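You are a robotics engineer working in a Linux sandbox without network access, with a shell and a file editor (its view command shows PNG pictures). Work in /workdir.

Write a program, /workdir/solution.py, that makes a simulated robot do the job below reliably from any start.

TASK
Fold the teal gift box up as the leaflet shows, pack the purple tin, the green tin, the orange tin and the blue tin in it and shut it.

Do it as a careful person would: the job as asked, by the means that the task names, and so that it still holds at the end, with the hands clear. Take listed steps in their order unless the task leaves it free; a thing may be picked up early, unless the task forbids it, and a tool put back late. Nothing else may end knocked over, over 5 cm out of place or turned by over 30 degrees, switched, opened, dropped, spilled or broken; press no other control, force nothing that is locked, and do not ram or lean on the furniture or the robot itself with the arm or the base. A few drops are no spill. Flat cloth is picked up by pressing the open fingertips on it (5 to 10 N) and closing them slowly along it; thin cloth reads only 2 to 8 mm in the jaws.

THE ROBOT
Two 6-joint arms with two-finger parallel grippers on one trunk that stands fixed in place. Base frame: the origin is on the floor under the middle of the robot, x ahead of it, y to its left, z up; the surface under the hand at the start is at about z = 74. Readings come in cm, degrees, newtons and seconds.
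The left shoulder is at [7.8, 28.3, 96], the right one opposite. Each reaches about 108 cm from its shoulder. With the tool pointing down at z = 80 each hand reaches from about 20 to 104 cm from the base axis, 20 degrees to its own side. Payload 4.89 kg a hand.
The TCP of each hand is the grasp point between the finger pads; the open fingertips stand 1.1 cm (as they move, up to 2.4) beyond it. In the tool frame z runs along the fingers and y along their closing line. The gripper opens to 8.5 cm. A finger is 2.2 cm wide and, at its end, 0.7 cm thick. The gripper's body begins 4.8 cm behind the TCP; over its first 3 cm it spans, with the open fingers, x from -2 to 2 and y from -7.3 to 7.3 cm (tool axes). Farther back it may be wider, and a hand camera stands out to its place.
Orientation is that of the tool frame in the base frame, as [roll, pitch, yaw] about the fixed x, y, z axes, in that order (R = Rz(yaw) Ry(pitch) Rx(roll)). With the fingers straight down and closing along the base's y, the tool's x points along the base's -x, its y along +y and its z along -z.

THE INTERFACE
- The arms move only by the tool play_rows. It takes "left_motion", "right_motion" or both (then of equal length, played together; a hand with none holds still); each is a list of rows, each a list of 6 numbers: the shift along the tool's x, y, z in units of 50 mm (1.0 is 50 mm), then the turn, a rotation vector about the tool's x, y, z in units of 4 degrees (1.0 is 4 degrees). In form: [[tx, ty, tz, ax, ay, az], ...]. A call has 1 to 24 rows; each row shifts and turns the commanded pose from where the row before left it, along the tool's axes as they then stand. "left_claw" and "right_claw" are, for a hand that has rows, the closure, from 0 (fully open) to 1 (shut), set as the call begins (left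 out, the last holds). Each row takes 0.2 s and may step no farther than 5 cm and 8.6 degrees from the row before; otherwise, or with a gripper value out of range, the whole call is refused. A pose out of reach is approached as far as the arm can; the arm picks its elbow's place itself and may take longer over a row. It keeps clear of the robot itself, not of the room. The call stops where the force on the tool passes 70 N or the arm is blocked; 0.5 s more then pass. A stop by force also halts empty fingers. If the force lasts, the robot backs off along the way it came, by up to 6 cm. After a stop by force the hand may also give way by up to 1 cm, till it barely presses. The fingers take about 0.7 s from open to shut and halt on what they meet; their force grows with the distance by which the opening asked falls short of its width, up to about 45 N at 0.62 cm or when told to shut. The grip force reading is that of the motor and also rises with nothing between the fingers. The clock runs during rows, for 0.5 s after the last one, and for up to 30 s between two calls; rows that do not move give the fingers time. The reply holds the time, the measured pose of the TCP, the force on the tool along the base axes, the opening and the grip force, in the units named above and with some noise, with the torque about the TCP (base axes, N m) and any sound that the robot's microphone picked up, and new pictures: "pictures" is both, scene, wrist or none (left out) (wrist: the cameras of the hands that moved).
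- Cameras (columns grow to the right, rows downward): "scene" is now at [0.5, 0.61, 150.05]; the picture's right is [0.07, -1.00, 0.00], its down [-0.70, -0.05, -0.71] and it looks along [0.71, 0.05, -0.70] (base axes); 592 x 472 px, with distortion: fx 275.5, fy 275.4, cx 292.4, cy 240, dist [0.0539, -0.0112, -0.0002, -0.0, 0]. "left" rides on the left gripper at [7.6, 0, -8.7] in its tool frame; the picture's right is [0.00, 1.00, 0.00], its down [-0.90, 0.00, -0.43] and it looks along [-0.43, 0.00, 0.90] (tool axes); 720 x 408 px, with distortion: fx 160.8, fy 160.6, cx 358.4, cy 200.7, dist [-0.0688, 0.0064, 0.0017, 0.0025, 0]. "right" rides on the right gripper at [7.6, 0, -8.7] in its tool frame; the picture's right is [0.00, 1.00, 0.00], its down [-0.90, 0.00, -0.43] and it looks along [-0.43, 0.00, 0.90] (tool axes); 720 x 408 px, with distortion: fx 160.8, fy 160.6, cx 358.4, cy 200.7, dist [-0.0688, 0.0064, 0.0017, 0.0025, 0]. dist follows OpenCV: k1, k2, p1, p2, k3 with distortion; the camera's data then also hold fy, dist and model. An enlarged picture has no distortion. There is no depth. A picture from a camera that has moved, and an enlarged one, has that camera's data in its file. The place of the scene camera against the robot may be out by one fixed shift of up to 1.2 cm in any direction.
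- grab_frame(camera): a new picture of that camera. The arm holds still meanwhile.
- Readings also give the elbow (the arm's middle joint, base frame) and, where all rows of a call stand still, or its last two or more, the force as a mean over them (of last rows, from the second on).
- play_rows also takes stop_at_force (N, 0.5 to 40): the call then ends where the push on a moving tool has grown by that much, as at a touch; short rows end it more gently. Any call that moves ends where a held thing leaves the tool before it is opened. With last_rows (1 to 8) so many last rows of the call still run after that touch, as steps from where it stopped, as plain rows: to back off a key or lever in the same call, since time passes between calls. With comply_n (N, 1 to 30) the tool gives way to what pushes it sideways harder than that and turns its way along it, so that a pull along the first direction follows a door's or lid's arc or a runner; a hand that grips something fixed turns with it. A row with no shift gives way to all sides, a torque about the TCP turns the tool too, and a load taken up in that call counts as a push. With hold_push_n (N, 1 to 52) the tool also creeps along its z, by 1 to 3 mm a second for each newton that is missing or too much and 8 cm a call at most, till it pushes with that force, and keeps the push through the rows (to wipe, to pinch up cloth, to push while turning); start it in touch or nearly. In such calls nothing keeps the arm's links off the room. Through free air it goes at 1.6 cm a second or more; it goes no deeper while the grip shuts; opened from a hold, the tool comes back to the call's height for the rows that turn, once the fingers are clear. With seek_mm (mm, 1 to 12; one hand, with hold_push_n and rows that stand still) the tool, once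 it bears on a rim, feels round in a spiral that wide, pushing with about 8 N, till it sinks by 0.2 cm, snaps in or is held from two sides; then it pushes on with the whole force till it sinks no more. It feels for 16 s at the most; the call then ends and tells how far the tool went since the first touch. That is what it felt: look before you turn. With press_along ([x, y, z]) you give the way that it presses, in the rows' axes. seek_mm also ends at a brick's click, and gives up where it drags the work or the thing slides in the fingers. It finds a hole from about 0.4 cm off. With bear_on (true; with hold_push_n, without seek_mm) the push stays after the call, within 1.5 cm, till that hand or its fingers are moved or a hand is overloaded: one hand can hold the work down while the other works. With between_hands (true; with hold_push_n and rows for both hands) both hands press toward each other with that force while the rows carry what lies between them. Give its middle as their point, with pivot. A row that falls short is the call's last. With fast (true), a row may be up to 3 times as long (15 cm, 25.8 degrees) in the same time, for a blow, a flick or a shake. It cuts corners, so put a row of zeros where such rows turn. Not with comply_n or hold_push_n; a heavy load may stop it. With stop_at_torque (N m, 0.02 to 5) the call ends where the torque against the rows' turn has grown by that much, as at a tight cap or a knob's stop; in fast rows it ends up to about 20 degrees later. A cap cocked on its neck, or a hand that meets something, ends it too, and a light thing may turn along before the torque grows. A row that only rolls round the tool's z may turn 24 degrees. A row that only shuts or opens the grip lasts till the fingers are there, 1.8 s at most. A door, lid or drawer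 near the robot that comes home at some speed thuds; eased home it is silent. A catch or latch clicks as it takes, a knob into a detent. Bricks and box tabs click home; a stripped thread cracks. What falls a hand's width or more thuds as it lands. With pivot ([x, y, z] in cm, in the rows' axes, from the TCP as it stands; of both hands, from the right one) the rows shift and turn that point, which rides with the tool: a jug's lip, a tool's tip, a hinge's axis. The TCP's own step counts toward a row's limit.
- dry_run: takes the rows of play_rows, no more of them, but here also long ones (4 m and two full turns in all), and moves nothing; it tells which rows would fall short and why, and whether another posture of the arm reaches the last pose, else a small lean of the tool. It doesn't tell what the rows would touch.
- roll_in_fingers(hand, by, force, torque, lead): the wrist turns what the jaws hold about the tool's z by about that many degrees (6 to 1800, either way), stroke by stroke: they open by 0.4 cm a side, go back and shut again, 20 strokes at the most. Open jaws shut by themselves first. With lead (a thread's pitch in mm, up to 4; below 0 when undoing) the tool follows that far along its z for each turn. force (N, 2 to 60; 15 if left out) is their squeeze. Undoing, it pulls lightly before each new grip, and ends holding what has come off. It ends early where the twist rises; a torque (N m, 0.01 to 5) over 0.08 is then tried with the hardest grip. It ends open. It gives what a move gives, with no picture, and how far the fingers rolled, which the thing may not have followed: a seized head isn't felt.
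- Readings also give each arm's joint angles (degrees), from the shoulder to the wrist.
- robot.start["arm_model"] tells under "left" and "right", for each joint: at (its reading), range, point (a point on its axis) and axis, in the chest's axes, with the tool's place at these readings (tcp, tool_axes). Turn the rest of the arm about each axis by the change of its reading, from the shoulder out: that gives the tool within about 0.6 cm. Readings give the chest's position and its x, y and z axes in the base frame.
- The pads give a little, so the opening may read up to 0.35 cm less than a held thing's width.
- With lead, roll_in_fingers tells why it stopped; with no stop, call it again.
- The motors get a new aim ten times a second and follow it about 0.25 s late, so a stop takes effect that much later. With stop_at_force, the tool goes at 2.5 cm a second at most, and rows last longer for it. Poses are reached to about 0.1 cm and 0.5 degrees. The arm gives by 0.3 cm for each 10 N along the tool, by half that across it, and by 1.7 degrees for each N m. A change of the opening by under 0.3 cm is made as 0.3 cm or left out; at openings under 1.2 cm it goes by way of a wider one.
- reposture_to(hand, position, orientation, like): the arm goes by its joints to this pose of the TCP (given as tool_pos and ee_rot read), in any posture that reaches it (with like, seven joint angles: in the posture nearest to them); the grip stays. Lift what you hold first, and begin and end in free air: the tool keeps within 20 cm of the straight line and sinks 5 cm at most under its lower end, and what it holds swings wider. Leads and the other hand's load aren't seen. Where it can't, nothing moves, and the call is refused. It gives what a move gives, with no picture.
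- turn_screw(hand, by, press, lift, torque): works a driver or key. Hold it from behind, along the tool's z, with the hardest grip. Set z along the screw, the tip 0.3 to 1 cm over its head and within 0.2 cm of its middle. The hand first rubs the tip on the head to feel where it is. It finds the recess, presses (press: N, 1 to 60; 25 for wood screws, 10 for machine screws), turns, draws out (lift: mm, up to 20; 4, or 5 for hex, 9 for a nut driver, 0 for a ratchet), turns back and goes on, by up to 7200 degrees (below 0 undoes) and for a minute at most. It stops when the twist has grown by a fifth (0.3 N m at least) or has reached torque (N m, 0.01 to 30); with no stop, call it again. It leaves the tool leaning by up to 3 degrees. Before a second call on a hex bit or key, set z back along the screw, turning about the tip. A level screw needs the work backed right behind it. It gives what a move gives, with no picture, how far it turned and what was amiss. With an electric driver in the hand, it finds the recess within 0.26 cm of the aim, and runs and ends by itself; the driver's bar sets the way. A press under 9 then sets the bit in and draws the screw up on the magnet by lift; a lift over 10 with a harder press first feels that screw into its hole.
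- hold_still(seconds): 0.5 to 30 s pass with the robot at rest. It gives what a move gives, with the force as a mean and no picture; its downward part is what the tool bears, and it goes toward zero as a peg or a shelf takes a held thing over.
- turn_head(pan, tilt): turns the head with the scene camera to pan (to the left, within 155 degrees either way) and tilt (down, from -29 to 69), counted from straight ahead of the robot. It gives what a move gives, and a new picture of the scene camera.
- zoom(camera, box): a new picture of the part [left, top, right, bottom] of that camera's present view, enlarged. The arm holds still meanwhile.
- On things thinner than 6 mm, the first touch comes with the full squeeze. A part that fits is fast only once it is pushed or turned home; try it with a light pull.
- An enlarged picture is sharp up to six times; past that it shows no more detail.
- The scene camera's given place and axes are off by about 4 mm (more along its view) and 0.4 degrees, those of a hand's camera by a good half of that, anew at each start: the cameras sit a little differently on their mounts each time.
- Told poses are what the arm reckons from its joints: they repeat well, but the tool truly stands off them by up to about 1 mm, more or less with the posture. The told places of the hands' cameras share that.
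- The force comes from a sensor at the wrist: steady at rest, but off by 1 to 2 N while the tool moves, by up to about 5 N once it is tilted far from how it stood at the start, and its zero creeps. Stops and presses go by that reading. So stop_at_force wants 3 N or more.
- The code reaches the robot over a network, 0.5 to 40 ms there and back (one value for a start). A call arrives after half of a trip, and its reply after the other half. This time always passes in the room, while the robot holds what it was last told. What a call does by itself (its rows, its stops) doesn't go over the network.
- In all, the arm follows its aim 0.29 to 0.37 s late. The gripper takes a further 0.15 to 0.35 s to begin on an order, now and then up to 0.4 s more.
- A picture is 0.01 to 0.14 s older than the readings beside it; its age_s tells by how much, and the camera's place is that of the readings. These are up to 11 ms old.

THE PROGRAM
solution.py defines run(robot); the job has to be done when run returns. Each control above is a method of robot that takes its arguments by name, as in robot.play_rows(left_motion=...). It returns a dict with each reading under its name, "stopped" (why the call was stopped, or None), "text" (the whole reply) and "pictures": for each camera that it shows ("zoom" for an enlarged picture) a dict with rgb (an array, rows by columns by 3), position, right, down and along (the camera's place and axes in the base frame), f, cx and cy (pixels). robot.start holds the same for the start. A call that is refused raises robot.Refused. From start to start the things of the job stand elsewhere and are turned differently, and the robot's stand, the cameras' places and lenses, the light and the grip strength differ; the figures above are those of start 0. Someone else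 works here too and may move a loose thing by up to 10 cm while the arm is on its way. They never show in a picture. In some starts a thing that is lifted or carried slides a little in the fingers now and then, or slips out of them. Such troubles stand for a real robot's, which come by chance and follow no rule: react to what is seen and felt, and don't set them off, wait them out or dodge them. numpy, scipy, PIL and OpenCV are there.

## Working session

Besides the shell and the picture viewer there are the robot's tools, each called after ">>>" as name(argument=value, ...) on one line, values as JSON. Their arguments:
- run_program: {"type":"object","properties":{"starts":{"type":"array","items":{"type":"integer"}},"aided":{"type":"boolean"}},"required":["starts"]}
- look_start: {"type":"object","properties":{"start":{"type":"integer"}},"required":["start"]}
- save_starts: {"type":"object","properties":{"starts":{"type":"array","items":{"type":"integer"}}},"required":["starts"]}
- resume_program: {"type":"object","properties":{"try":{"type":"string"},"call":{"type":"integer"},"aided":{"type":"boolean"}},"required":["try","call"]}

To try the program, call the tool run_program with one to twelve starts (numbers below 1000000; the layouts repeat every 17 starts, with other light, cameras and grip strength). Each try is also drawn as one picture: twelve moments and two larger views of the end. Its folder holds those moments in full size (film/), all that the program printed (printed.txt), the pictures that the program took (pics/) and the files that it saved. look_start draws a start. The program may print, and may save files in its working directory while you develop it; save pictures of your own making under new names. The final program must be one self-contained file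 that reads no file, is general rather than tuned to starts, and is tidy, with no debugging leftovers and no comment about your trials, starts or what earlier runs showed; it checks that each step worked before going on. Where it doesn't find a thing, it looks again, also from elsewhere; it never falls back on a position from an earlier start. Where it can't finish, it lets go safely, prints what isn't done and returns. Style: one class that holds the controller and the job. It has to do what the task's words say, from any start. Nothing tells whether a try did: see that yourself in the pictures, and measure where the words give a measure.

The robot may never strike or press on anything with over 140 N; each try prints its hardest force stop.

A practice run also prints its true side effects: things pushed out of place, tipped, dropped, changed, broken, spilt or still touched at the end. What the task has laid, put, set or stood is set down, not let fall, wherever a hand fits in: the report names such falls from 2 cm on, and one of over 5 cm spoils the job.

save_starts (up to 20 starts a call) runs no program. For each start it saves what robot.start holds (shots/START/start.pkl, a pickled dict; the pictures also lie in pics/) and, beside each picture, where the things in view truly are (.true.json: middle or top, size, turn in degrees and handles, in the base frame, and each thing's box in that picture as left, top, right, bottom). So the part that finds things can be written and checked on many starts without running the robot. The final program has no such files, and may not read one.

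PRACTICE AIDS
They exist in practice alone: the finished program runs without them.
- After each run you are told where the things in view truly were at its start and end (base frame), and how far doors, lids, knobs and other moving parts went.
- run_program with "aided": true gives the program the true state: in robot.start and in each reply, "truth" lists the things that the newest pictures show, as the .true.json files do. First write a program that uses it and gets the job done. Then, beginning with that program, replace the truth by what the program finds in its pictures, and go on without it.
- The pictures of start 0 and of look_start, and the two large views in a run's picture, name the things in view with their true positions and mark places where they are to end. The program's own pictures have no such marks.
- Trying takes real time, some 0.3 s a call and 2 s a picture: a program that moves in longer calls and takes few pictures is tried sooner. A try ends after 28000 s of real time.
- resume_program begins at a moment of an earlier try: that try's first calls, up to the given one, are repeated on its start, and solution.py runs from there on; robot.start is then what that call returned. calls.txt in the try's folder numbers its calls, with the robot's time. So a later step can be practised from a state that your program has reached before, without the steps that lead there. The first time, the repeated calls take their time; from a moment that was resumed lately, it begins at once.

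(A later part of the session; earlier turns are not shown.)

View /workdir/runs/097_start308/film.png

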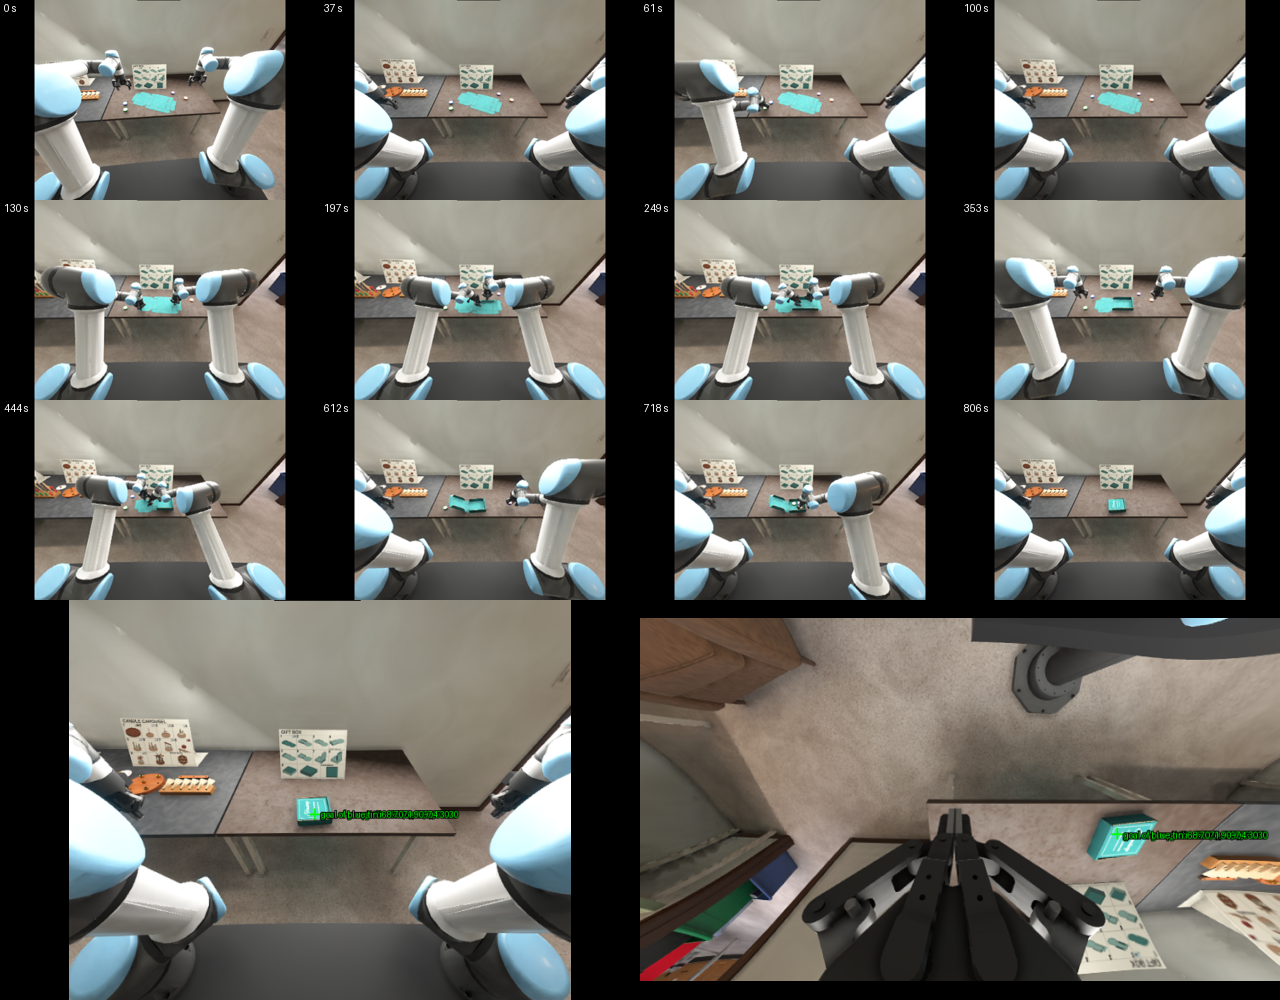

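View /workdir/runs/097_start305/film.png

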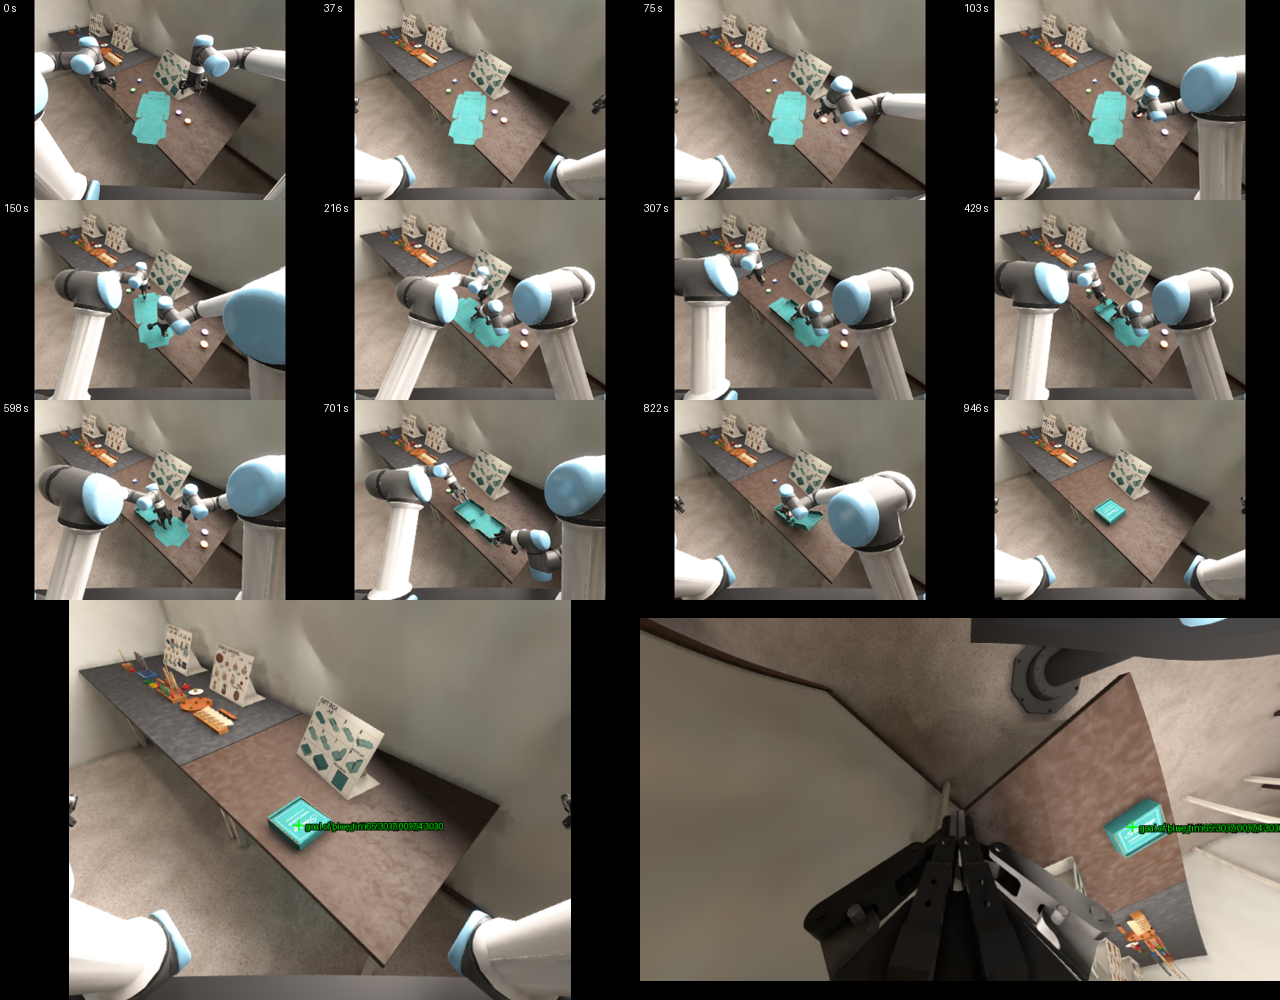

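```bash
cd /workdir; ls runs/097_start308 runs/097_start308/film; cat runs/097_start30*/printed.txt; sed -n 420,960p solution.py
```

```text
runs/097_start308:
calls.txt
film
film.png
pics
printed.txt
solution.py

runs/097_start308/film:
00_0s.png
01_37s.png
02_61s.png
03_100s.png
04_130s.png
05_197s.png
06_249s.png
07_353s.png
08_444s.png
09_612s.png
10_718s.png
11_806s.png
The box is folded, packed and shut.
The box is folded, packed and shut.
The box is folded, packed and shut.
The box is folded, packed and shut.
The box is folded, packed and shut.
The box is folded, packed and shut.
The box is folded, packed and shut.
The box is folded, packed and shut.
The box is folded, packed and shut.

    rough = max(contrast(heading) for heading in np.arange(-66, 67, 1.5))[1]
    score, heading, back = max(contrast(rough + more) for more in np.arange(-1.5, 1.6, 0.25))
    if score < 0.1:
        return None
    return level(heading), level(heading)[:2] @ middle[:2] - back


def colour_mask(rgb, colour):
    hue, saturation, value = np.moveaxis(cv2.cvtColor(rgb.astype(np.float32) / 255, cv2.COLOR_RGB2HSV), -1, 0)
    width, least = {'orange': (15, 0.58), 'blue': (20, 0.38)}.get(colour, (32, 0.27))
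    return ((abs(wrap(hue - TIN_HUES[colour])) < width) & (saturation > least) & (value > 0.08)).astype(np.float32)


def find_tin(view, colour, ground, middle, half):
    """Where a tin stands at height `ground`, within `half` of a point: (place, how well it matches)."""
    top, eye, cell = ground + TIN_HEIGHT, view['position'], 0.125
    mask = colour_mask(view['rgb'], colour)
    grid = plane_grid(middle, half, top, 0.4)
    amount = cv2.blur(sample(mask, project(view, grid)), (11, 11))
    best = (None, 0.0)
    for _ in range(4):
        if amount.max() < 0.06:
            break
        spot = grid[np.unravel_index(amount.argmax(), amount.shape)]
        amount[np.linalg.norm(grid - spot, axis=-1) < 4.5] = 0
        pixels = project(view, plane_grid(spot, 11, top, cell))
        coloured, grey = sample(mask, pixels), sample(view['rgb'], pixels).min(axis=2).astype(np.float32)
        around = np.median(grey)
        white = np.clip((grey - around) / max(grey.max() - around, 20), 0, 1)
        offsets = plane_grid((0, 0), 6, 0, cell)[..., :2]
        foot = (eye - spot)[:2] * TIN_HEIGHT / (eye[2] - ground)
        from_top = np.linalg.norm(offsets, axis=-1)
        from_body = np.min([np.linalg.norm(offsets - foot * s, axis=-1) for s in np.linspace(0, 1, 7)], axis=0)
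        label, body = from_top < 1.5, (from_body < TIN_RADIUS) & (from_top > 1.9)
        outside = (from_body > TIN_RADIUS + 0.1) & (from_body < TIN_RADIUS + 1.0)

        def mean(image, part):
            return cv2.matchTemplate(image, (part / part.sum()).astype(np.float32), cv2.TM_CCORR)

        scores = (mean(np.maximum(coloured, white * 0.5), body) + 0.5 * mean(white - coloured, label)
                  - mean(coloured + 0.5 * white, outside)) / 1.5
        scores *= np.minimum(1, mean(coloured, body) / 0.25)
        if scores.max() > best[1]:
            row, column = np.unravel_index(scores.argmax(), scores.shape)
            best = (np.array([spot[0] - 5 + row * cell, spot[1] - 5 + column * cell, ground]), float(scores.max()))
    return best


def match_tins(view, image, middles, faces, margin):
    """How well tins, given by their middles and the ways that their labels face, match a picture."""
    sight = unit(middles - view['position'])
    facing = -(sight * faces).sum(axis=1, keepdims=True)
    wide = unit(np.cross(faces, sight))
    tall, deep = np.cross(sight, wide), np.cross(wide, faces) * np.sign(facing)
    end = faces * TIN_HEIGHT / 2
    rims = [(wide * side * TIN_RADIUS + end * up, wide * side) for side in (-1, 1) for up in (-0.55, 0, 0.55)]
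    labels = []
    for angle in np.arange(9, 360, 18):
        radial = wide * cos(angle) + deep * sin(angle)
        out = unit(wide * cos(angle) * abs(facing) + tall * sin(angle))
        rims.append((radial * TIN_RADIUS + end * np.sign(sin(angle)), out))
        labels.append((radial * LABEL_RADIUS + end * np.sign(facing), radial))
    points, ways = np.array(rims + labels).transpose(1, 2, 0, 3)
    inside, outside = (sample(image, project(view, middles[:, None] + points + ways * by)) for by in (-margin, margin))
    contrast = np.minimum(np.linalg.norm((inside - outside)[..., :3], axis=-1) / 0.5, 1)
    rim = (contrast + 0.5 * inside[..., 3] - 2 * outside[..., 3])[:, :len(rims)].mean(axis=1)
    label = np.where(facing > 0, 0.5 * contrast - inside[..., 3], inside[..., 3] - 0.5)[:, len(rims):].mean(axis=1)
    return rim + 0.5 * label * abs(facing[:, 0]) ** 0.5


def fit_tin(views, colour, near):
    """A tin near a point of the table, however it lies: its middle, its label's way, and how well it matches."""
    images = [np.dstack([np.log(view['rgb'] + np.float32(25)), colour_mask(view['rgb'], colour)]) for view in views]
    grid = np.concatenate([plane_grid(near, 11, near[2] + up, 0.5) for up in np.arange(1, 12, 0.5)])
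    amount = 1
    for view, image in zip(views, images):
        blur = 1.2 * view['f'] / np.linalg.norm(near - view['position'])
        amount = amount * sample(cv2.GaussianBlur(image[..., 3], (0, 0), blur), project(view, grid))
    random, count = np.random.default_rng(0), 8000
    middles, faces = grid[np.unravel_index(amount.argmax(), amount.shape)][None], np.zeros((1, 3))
    for spread, margin in ((1.1, 0.5), (0.4, 0.4), (0.25, 0.3), (0.15, 0.25), (0.08, 0.2), (0.04, 0.15)):
        parents = np.arange(count) % len(middles)
        middles = middles[parents] + random.normal(0, spread, (count, 3))
        faces = unit(faces[parents] + random.normal(0, 0.6 * spread, (count, 3)))
        lowest = middles[:, 2] - TIN_HEIGHT / 2 * abs(faces[:, 2]) - TIN_RADIUS * np.linalg.norm(faces[:, :2], axis=1)
        scores = np.mean([match_tins(*seen, middles, faces, margin) for seen in zip(views, images)], axis=0)
        scores -= 0.5 * np.maximum(near[2] - 0.5 - lowest, 0)
        best = np.argsort(-scores)[:count // 50]
        middles, faces = middles[best], faces[best]
    return middles[0], faces[0], scores.max()


def find_tops(view, grid):
    """The points of a grid over the teal tray at which the tops of tins lie."""
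    rgb = sample(view['rgb'], project(view, grid))
    light = rgb.max(axis=2)
    tops = (~teal_mask(rgb) & (light > 0.9 * np.median(light))).astype(np.float32)
    amount = cv2.GaussianBlur(tops, (0, 0), 1.1 / np.linalg.norm(grid[0, 1] - grid[0, 0]))
    places = []
    while amount.max() > 0.5:
        places.append(grid[np.unravel_index(amount.argmax(), amount.shape)])
        amount[np.linalg.norm(grid - places[-1], axis=-1) < 4] = 0
    return places


class GiftBoxJob:
    """The controller of both arms and the job itself."""

    def __init__(self, robot):
        self.robot = robot
        self.now = robot.start
        self.aim = {hand: self.tool_pose(hand) for hand in HANDS}
        self.opening = {hand: self.now[f'{hand}_width'] for hand in HANDS}
        self.holding_down = {}
        self.scene = None
        self.scene_fix = np.zeros(6)
        self.table = 74.0
        self.edge = None
        self.pose = None
        self.mirror = 1
        self.lid_hand, self.front_hand = HANDS
        self.folds = dict.fromkeys(PANELS, 0.0)
        self.tins = {}
        self.not_at = {colour: [] for colour in TIN_HUES}
        self.packed = set()
        self.carried = {}
        self.misses = 0
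        self.random = np.random.default_rng(0)
        self.clicks = 0

    # ---------------------------------------------------------------- moving

    def tool_pose(self, hand):
        axes = Rotation.from_euler('xyz', self.now[f'{hand}_ee_rot'], degrees=True).as_matrix()
        return np.array(self.now[f'{hand}_tool_pos'], float), axes

    def tip(self, hand):
        """Where the point between the fingertips is, in the base frame."""
        position, axes = self.tool_pose(hand)
        return position + axes[:, 2] * finger_reach(self.opening[hand])

    def force(self, hand):
        """The force on a hand, along the box's axes."""
        return np.array(self.now.get(f'{hand}_mean force', self.now[f'{hand}_ft_force'])) @ self.box_axes()

    def box_axes(self):
        lid_way = level(self.pose[2])
        return np.column_stack([self.mirror * np.cross(lid_way, UP), lid_way, UP])

    def to_base(self, point):
        return np.array([*self.pose[:2], self.table]) + self.box_axes() @ point

    def to_box(self, point):
        return (point - np.array([*self.pose[:2], self.table])) @ self.box_axes()

    def depth(self, point):
        """How far behind the table's edge a point lies."""
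        return point[:2] @ self.edge[0][:2] - self.edge[1]

    def finger(self, tip, along=-UP, camera=-X):
        """A pose of the fingertips, given in the box frame."""
        axes = self.box_axes()
        return self.to_base(tip), tool_axes(axes @ along, axes @ camera)

    def own_end(self, hand):
        return Y if hand == self.lid_hand else -Y

    def play(self, **arguments):
        self.now = self.robot.play_rows(**arguments)
        self.clicks += ' '.join(re.findall(r'heard:.*', self.now['text'])).count('click')
        return self.now['stopped']

    def move(self, paths, opening=None, step=4.5, turn=8.0, rest=0, carrying=False, **options):
        """Lead fingertips through poses (hand -> list). False if a touch or a lost load ended it."""
        self.opening.update(dict.fromkeys(paths, opening) if opening is not None else {})
        options.update({f'{hand}_claw': 1 - opening / FULL_OPENING for hand in paths if opening is not None})
        paths = {hand: [within_reach(hand, *pose) for pose in poses] for hand, poses in paths.items()}
        ahead = [{hand: (tip - axes[:, 2] * finger_reach(self.opening[hand]), axes)
                  for hand, (tip, axes) in zip(paths, poses)} for poses in zip(*paths.values())]
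        ahead += ahead[-1:] * rest
        for _ in range(30):
            ahead = in_steps(self.aim, ahead, step, turn)
            batch = ahead[:24]
            rows = {f'{hand}_motion': as_rows([self.aim[hand]] + [poses[hand] for poses in batch]) for hand in paths}
            stopped = self.play(**rows, **options)
            if stopped or 'out of reach' in self.now['text']:
                self.aim.update({hand: self.tool_pose(hand) for hand in (HANDS if stopped else paths)})
                if stopped and ('as much as was asked' in stopped or carrying and 'left the tool' in stopped):
                    return False
                reason = stopped or 'a pose is out of reach'
                for hand, push in self.holding_down.items():
                    self.bear(hand, push)
                if 'left the tool' not in reason:
                    raise RuntimeError(reason)
                row = re.search(r'row (\d+)', stopped)
                ahead = ahead[min(int(row.group(1)), len(batch)) - 1 if row else 0:]
                continue
            self.aim.update(batch[-1])
            ahead = ahead[24:]
            if not ahead:
                return True
        raise RuntimeError('a move is stopped again and again')

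    def go(self, hand, *poses, **options):
        return self.move({hand: list(poses)}, **options)

    def aimed_tip(self, hand):
        position, axes = self.aim[hand]
        return position + axes[:, 2] * finger_reach(self.opening[hand]), axes

    def shift(self, hand, by, **options):
        tip, axes = self.aimed_tip(hand)
        return self.go(hand, (tip + by, axes), **options)

    def drawn_in(self, point):
        """A point, brought forward if it lies near whatever stands at the back of the table."""
        return point - max(0, self.depth(point) - 30) * self.edge[0] if self.edge else point

    def over(self, hand, pose, height):
        """The poses that lead up to a height, across, and down to a pose."""
        ends = [(np.array([*tip[:2], max(tip[2], self.table + height)]), axes)
                for tip, axes in (self.aimed_tip(hand), pose)]
        return [ends[0], *[(self.drawn_in(tip), axes) for tip, axes in ends], ends[1], pose]

    def travel(self, hand, pose, height=8, rest=1, **options):
        """Go through free air to a pose, and reckon further moves from where the hand has truly come to rest."""
        arrived = self.go(hand, *self.over(hand, pose, height), rest=rest, **options)
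        self.aim[hand] = self.tool_pose(hand)
        return arrived

    def touch_down(self, hand, depth, **options):
        """Lower a hand slowly until it bears on something. False if it doesn't."""
        return not self.shift(hand, -UP * depth, step=0.2, stop_at_force=4, **options)

    def wait(self, seconds):
        self.now = self.robot.hold_still(seconds=seconds)

    def bear(self, hand, push):
        down = self.aim[hand][1].T @ -UP
        self.play(**{f'{hand}_motion': [[0.0] * 6] * 6}, hold_push_n=push, bear_on=True, press_along=down.tolist())

    def descend(self, hand, pose, height, opening):
        """Travel to above a pose, and come down to it feeling for anything in the way."""
        self.travel(hand, self.over(hand, pose, height)[-2], height, opening=opening)
        if not self.go(hand, pose, rest=2, stop_at_force=12):
            raise RuntimeError(f'the {hand} hand meets something on its way down')

    def hold_down(self, hand, x, y, push, lean=35, z=CARD):
        """Pin the box to the table with a hand that leans toward its own end, and see that it is the right spot."""
        own = self.own_end(hand)
        spot = np.array([x, y, z + 0.15]) + PAD_HALF_WIDTH * (UP * sin(lean) - own * cos(lean))
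        self.release(hand)
        self.descend(hand, self.finger(spot, leaning(own, lean), own), 9, 4.5)
        self.bear(hand, push)
        self.holding_down[hand] = push
        self.look()
        if np.linalg.norm(self.to_box(self.tip(hand)) - spot) > 1.5:
            raise RuntimeError('the box has been moved')

    def release(self, hand):
        if self.holding_down.pop(hand, None):
            self.aim[hand] = self.tool_pose(hand)
            self.shift(hand, UP * 4, rest=1)
            self.aim[hand] = self.tool_pose(hand)

    def stand_by(self, hand, height=10):
        """Take a hand out of the scene camera's view, beyond its own end of the box."""
        self.release(hand)
        self.travel(hand, self.finger((-3, 42 if hand == self.lid_hand else -29, height + 2)), height)

    def park(self, *hands):
        for hand in hands:
            self.release(hand)
        rests = {hand: (np.array([42, 58 if hand == 'left' else -58, self.table + 28]), tool_axes(-UP, -X))
                 for hand in hands}
        if any(np.linalg.norm(self.tip(hand) - rests[hand][0]) > 1 for hand in hands):
            self.move({hand: self.over(hand, pose, 20) for hand, pose in rests.items()})

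    # ---------------------------------------------------------------- seeing

    def picture(self, reply, fix=None):
        view = dict(next(iter(reply['pictures'].values())))
        view['position'] = np.array(view['position'], float)
        view['axes'] = np.array([view['right'], view['down'], view['along']], float)
        return view if fix is None else remounted(view, fix)

    def turn_head(self, pan, tilt):
        self.now = self.robot.turn_head(pan=pan, tilt=tilt)
        self.scene = self.picture(self.now)

    def zoom(self, camera, whole, points, fix=None):
        """An enlarged picture of the part of a camera's view `whole` that holds these points."""
        pixels = project(whole if fix is None else remounted(whole, fix), points)
        size = np.array(whole['rgb'].shape[1::-1])
        half = size / 2 * np.clip((np.ptp(pixels, axis=0) / size).max(), 1 / 8, 1)
        middle = np.clip((pixels.min(axis=0) + pixels.max(axis=0)) / 2, half, size - half)
        box = [int(value) for value in (*(middle - half), *(middle + half))]
        return self.picture(self.robot.zoom(camera=camera, box=box), fix)

    def placed(self, pose=None, folds=None):
        return place_panels(self.pose if pose is None else pose, folds or self.folds, self.table, self.mirror)

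    def outline(self, guess=None):
        """Points along the edges of all panels, in the base frame."""
        placed = self.placed(folds={**self.folds, **(guess or {})})
        return np.concatenate([SAMPLES[name][0] @ matrix.T + offset for name, (matrix, offset) in placed.items()])

    def view_box(self, margin=3, guesses=()):
        outline = np.concatenate([self.outline(guess)[::3] for guess in (None, *guesses[::5])])
        points = np.concatenate([outline + margin * way for way in (X, -X, Y, -Y, 2 * UP)])
        return {**self.zoom('scene', self.scene, points, self.scene_fix), 'arms': self.arm_balls()}

    def arm_balls(self):
        """Balls (middle, radius) that hold the hands and forearms."""
        balls = []
        for hand in HANDS:
            tip, axes = self.tip(hand), self.tool_pose(hand)[1]
            balls += [(tip - axes[:, 2] * back, min(3 + 0.6 * back, 8)) for back in range(0, 28, 3)]
            balls.append((tip + axes @ HAND_SHAPE[-1][:3], 3))
            balls += [(middle, 12) for middle in np.linspace(tip - 33 * axes[:, 2], self.now[f'{hand}_elbow'], 8)]
        return balls

    def fit_box(self, view, reaches=(1.2, 0.7, 0.4, 0.35)):
        """Fit the box's pose, and the folds that are neither flat nor locked square, to a picture."""
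        bent = [name for name, angle in self.folds.items() if angle not in (0, 90)]

        def folds(change):
            return {**self.folds, **{name: self.folds[name] + more for name, more in zip(bent, change[3:])}}

        change = fit_edges(lambda c: [(view, self.placed(self.pose + c[:3], folds(c)))],
                           [2, 2, 4] + [1.5] * len(bent), reaches)
        self.pose, self.folds = self.pose + change[:3], folds(change)
        return edge_support(view, self.placed())

    def agreement(self, view, guess, reach):
        """How well a picture agrees with the model, if some folds stand as guessed."""
        found, lacking = count_edges(view, self.placed(folds={**self.folds, **guess}), reach)
        return found - 0.7 * lacking

    def gauge(self, view, name):
        """Set a fold to the angle at which the model agrees best with a picture.

        A far panel shows nearly the same outline flat and upright, so there what the hand has felt counts for more.
        """
        angles, trust = np.arange(0, 115, 3.0), 0.25 if name in ('far side', 'far wing') else 0.04
        scores = [self.agreement(view, {name: angle}, 0.22) - trust * abs(angle - self.folds[name]) for angle in angles]
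        self.folds[name] = angles[np.convolve(np.pad(scores, 1, 'edge'), [1, 2, 1], 'valid').argmax()]

    def look(self, *unsure, guesses=(), astray=False):
        """Find the box's pose anew. Measure the folds named, and choose among guesses at linked folds."""
        pose, folds, fits = self.pose, self.folds, []
        for margin in (3, 14, 25)[astray:]:
            self.pose, self.folds = pose, dict(folds)
            view = self.view_box(margin, guesses)
            if margin > 3:
                self.pose, _ = match_silhouette(view, folds, self.table, self.mirror, pose, margin,
                                                pose[2] + np.arange(-2 * margin, 2 * margin + 1, 2))
                view = self.view_box(3, guesses)
            support = self.fit_box(view)
            if guesses:
                self.folds.update(max(guesses, key=lambda guess: self.agreement(view, guess, 0.55)))
                support = self.fit_box(view)
            if unsure:
                for name in unsure:
                    self.gauge(view, name)
                support = self.fit_box(view, (0.5, 0.35))
            fits.append((support, margin, self.pose, self.folds, view))
            if support > 0.7:
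                break
        support, _, self.pose, self.folds, view = max(fits)
        if support < 0.45:
            self.pose, self.folds = pose, folds
            raise RuntimeError("the box isn't seen")
        return view

    def survey(self):
        """Find the blank and the table's edge, and share out the work between the hands."""
        self.park(*HANDS)
        for pan, tilt in ((0, 45), (35, 45), (-35, 45), (0, 30), (0, 60)):
            self.turn_head(pan, tilt)
            self.pose, score = match_silhouette(self.scene, self.folds, self.table, self.mirror,
                                                level(pan) * 75, 40, np.arange(0, 360, 4))
            if score > 0.65:
                break
        else:
            raise RuntimeError("the blank isn't seen")
        self.fit_box(self.view_box(), (2.0, 1.2, 0.7))
        self.calibrate()
        self.scene = self.picture(self.robot.grab_frame(camera='scene'))
        self.edge = find_table_edge(remounted(self.scene, self.scene_fix), self.pose, self.table)
        if self.edge is None:
            raise RuntimeError("the table's edge isn't seen")
        self.mirror = 1 if np.cross(level(self.pose[2]), UP) @ self.edge[0] > 0 else -1
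        self.lid_hand, self.front_hand = HANDS[::self.mirror]

    def calibrate(self):
        """Feel the table's height, and correct the scene camera by a hand camera's views of the blank."""
        hand = hand_for(self.pose)
        middle = self.to_base((0, 0, 0))
        self.travel(hand, (middle + UP * 2.5, tool_axes(-UP, -X)), 16, opening=0)
        if not self.touch_down(hand, 5):
            raise RuntimeError("the table isn't felt")
        self.shift(hand, -0.4 * UP, step=0.2, rest=2)
        self.table = self.tip(hand)[2] - CARD
        views = []
        for side, along in ((Y, 5), (Y, -9), (-Y, 0)):
            tip = np.array([middle[0] - 3, middle[1] + along, self.table + 13])
            if side[1] < 0:
                self.go(hand, (tip, tool_axes(-UP, -X)))
            self.travel(hand, (tip, tool_axes(-UP, side)), 6)
            views.append(self.picture(self.robot.grab_frame(camera=hand)))
        self.go(hand, (tip, tool_axes(-UP, -X)))
        self.park(hand)
        scene = self.view_box()
        self.pose, _ = match_silhouette(scene, self.folds, self.table, self.mirror, self.pose, 12,
                                        self.pose[2] + np.arange(-30, 31, 2))

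        def scenes(change):
            placed = self.placed(self.pose + change[:3])
            return [(remounted(scene, change[3:9]), placed)] + [(remounted(v, change[9:]), placed) for v in views]

        change = fit_edges(scenes, [3, 3, 4] + [0.8] * 3 + [0.4] * 3 + [0.25] * 6, (3, 2, 1, 0.6, 0.35, 0.35))
        if min(edge_support(*pair) for pair in scenes(change)) < 0.35:
            raise RuntimeError("the cameras disagree about the blank")
        self.pose, self.scene_fix = self.pose + change[:3], self.scene_fix + change[3:9]

    # ---------------------------------------------------------------- tins

    def close_up(self, camera, middle, half):
        """An enlarged picture of a square of the table."""
        corners = plane_grid(middle, half, self.table, half).reshape(-1, 3)
        if camera == 'scene':
            return self.zoom(camera, self.scene, corners, self.scene_fix)
        return self.zoom(camera, self.picture(self.robot.grab_frame(camera=camera)), corners)

    def in_tray(self, point):
        return (abs(self.to_box(point)[:2]) < 8.5).all()

    def room(self, point):
        """How far a point lies inside the tray's sides and front."""
        x, y, _ = self.to_box(point)
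        return min(7.95 - abs(x), 7.85 + y)

    def look_in_tray(self):
        """Find the packed tins anew, and see that they are clear of the walls. Gives the places of any others."""
        grid = self.to_base((0, 0, 0)) + plane_grid((0, 0), 7.5, CARD + TIN_HEIGHT, 0.1) @ self.box_axes().T
        places = [top - TIN_HEIGHT * UP for top in find_tops(self.look(), grid)]
        for colour in sorted(self.packed):
            places.sort(key=lambda place: np.linalg.norm(place - self.tins[colour]))
            if places and np.linalg.norm(places[0] - self.tins[colour]) < 2.5 and self.room(places[0]) > 3.25:
                self.tins[colour] = places.pop(0)
            else:
                self.packed.remove(colour)
        return places

    def look_for_tin(self, colour):
        """Find a tin roughly: where it last stood, else all over the table, at last with the hands' cameras."""
        def untried(place):
            return all(np.linalg.norm(place - other) > 6 for other in self.not_at[colour])

        inward, last = self.edge[0], self.tins.get(colour)
        along = np.cross(UP, inward)
        middle = self.to_base((0, 8, 0))
        middle += inward * (21 - self.depth(middle))
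        looks = [('scene', last, 14)] if last is not None else []
        looks += [('scene', middle + along * side, 25) for side in (36, -36, 0)]
        looks += [('left' if side > 0 else 'right', middle + along * side, 21) for side in (12, -12, 35, -35)]
        best, best_score = (last, 0.3) if last is not None and untried(last) else (None, 0.15)
        for camera, spot, half in looks:
            if best_score > 0.45 or camera != 'scene' and best is not None:
                break
            if camera != 'scene':
                self.travel(camera, (spot - 2 * inward + 22 * UP, tool_axes(leaning(-inward, 25), -inward)), 20)
            place, score = find_tin(self.close_up(camera, spot, half), colour, self.table, spot, half)
            if camera != 'scene':
                self.park(camera)
            if score > best_score and 0 < self.depth(place) < 55 and stretch(hand_for(place), place) < 112:
                if score > 0.45 or untried(place):
                    best, best_score = place, score
        if best is None:
            raise RuntimeError(f"the {colour} tin isn't seen")
        self.tins[colour] = best
        return best

    def examine_tin(self, hand, colour):
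        """Look closely at a tin from two sides. Gives the way that its label faces, or None if it isn't there."""
        near = np.array([*self.tins[colour][:2], self.table])
        side = level(heading_of(SHOULDERS[hand] - near))
        axes = tool_axes(leaning(side, PACKING_LEAN), side)
        hover = near + side * max(5, stretch(hand, near) - EASY_REACH) + 16 * UP
        views = []
        for by in (-7, 7):
            self.travel(hand, (self.drawn_in(hover + by * axes[:, 1]), axes), 16, opening=7)
            views.append(self.close_up(hand, near, 11))
        middle, face, score = fit_tin(views, colour, near)
        if score < 0.9:
            self.not_at[colour].append(near)
            return None
        above = middle[2] - self.table - CARD * self.in_tray(middle) - TIN_HEIGHT / 2
        if above < 0.6:
            sight = np.mean([view['position'] for view in views], axis=0) - middle
            middle, face = middle - sight * above / sight[2], UP * np.sign(face[2])
        self.tins[colour] = middle - UP * TIN_HEIGHT / 2
        return face

    def choose_grip(self, hand, colour, place, grips):
        """The lean and axes of the best of some grips (camera's side, lean, merit): in reach and clear of things."""
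        rim = [TIN_RADIUS * level(heading) + TIN_HEIGHT * UP for heading in range(0, 360, 30)]
        things = np.concatenate([self.outline()] + [other + rim for key, other in self.tins.items() if key != colour])

        def rating(grip):
            side, lean, merit = grip
            axes = tool_axes(leaning(side, lean), side)
            gap = 2.5
            for *part, radius in HAND_SHAPE:
                offsets = things - on_tin(place, axes) - axes @ part
                offsets[:, 2] = np.minimum(offsets[:, 2], 0)
                gap = min(gap, np.linalg.norm(offsets, axis=1).min() - radius)
            too_far = max(stretch(hand, place - HAND_LENGTH * axes[:, 2]) - EASY_REACH, 0)
            return merit + gap + 8 * min(gap - 0.2, 0) - 3 * too_far

        side, lean, _ = max(grips, key=rating)
        return lean, tool_axes(leaning(side, lean), side)

    def holds_tin(self, hand):
        return self.opening[hand] < 4.2 and -0.35 < self.now[f'{hand}_width'] - 2 * TIN_RADIUS < 0.12

    def grip_tin(self, hand, place, axes):
        """Grip a tin across its middle and raise it a little. False if it isn't caught."""
        pads = [place + axes @ (x * PAD_HALF_WIDTH, y * (3 + PAD_THICKNESS), 0) for x in (-1, 1) for y in (-1, 1)]
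        if self.in_tray(place) and min(map(self.room, pads)) < 0:
            return False
        opening = 6 if self.in_tray(place) else 7
        grip = on_tin(place, axes)
        wide = grip - axes[:, 2] * (finger_reach(4.1) - finger_reach(opening))
        self.travel(hand, (wide + 5 * UP, axes), 16, opening=opening)
        if not self.go(hand, (wide, axes), stop_at_force=12) and self.tip(hand)[2] > wide[2] + 0.8:
            return False
        self.go(hand, (grip, axes), opening=4.1, rest=4)
        self.carried[hand] = place
```

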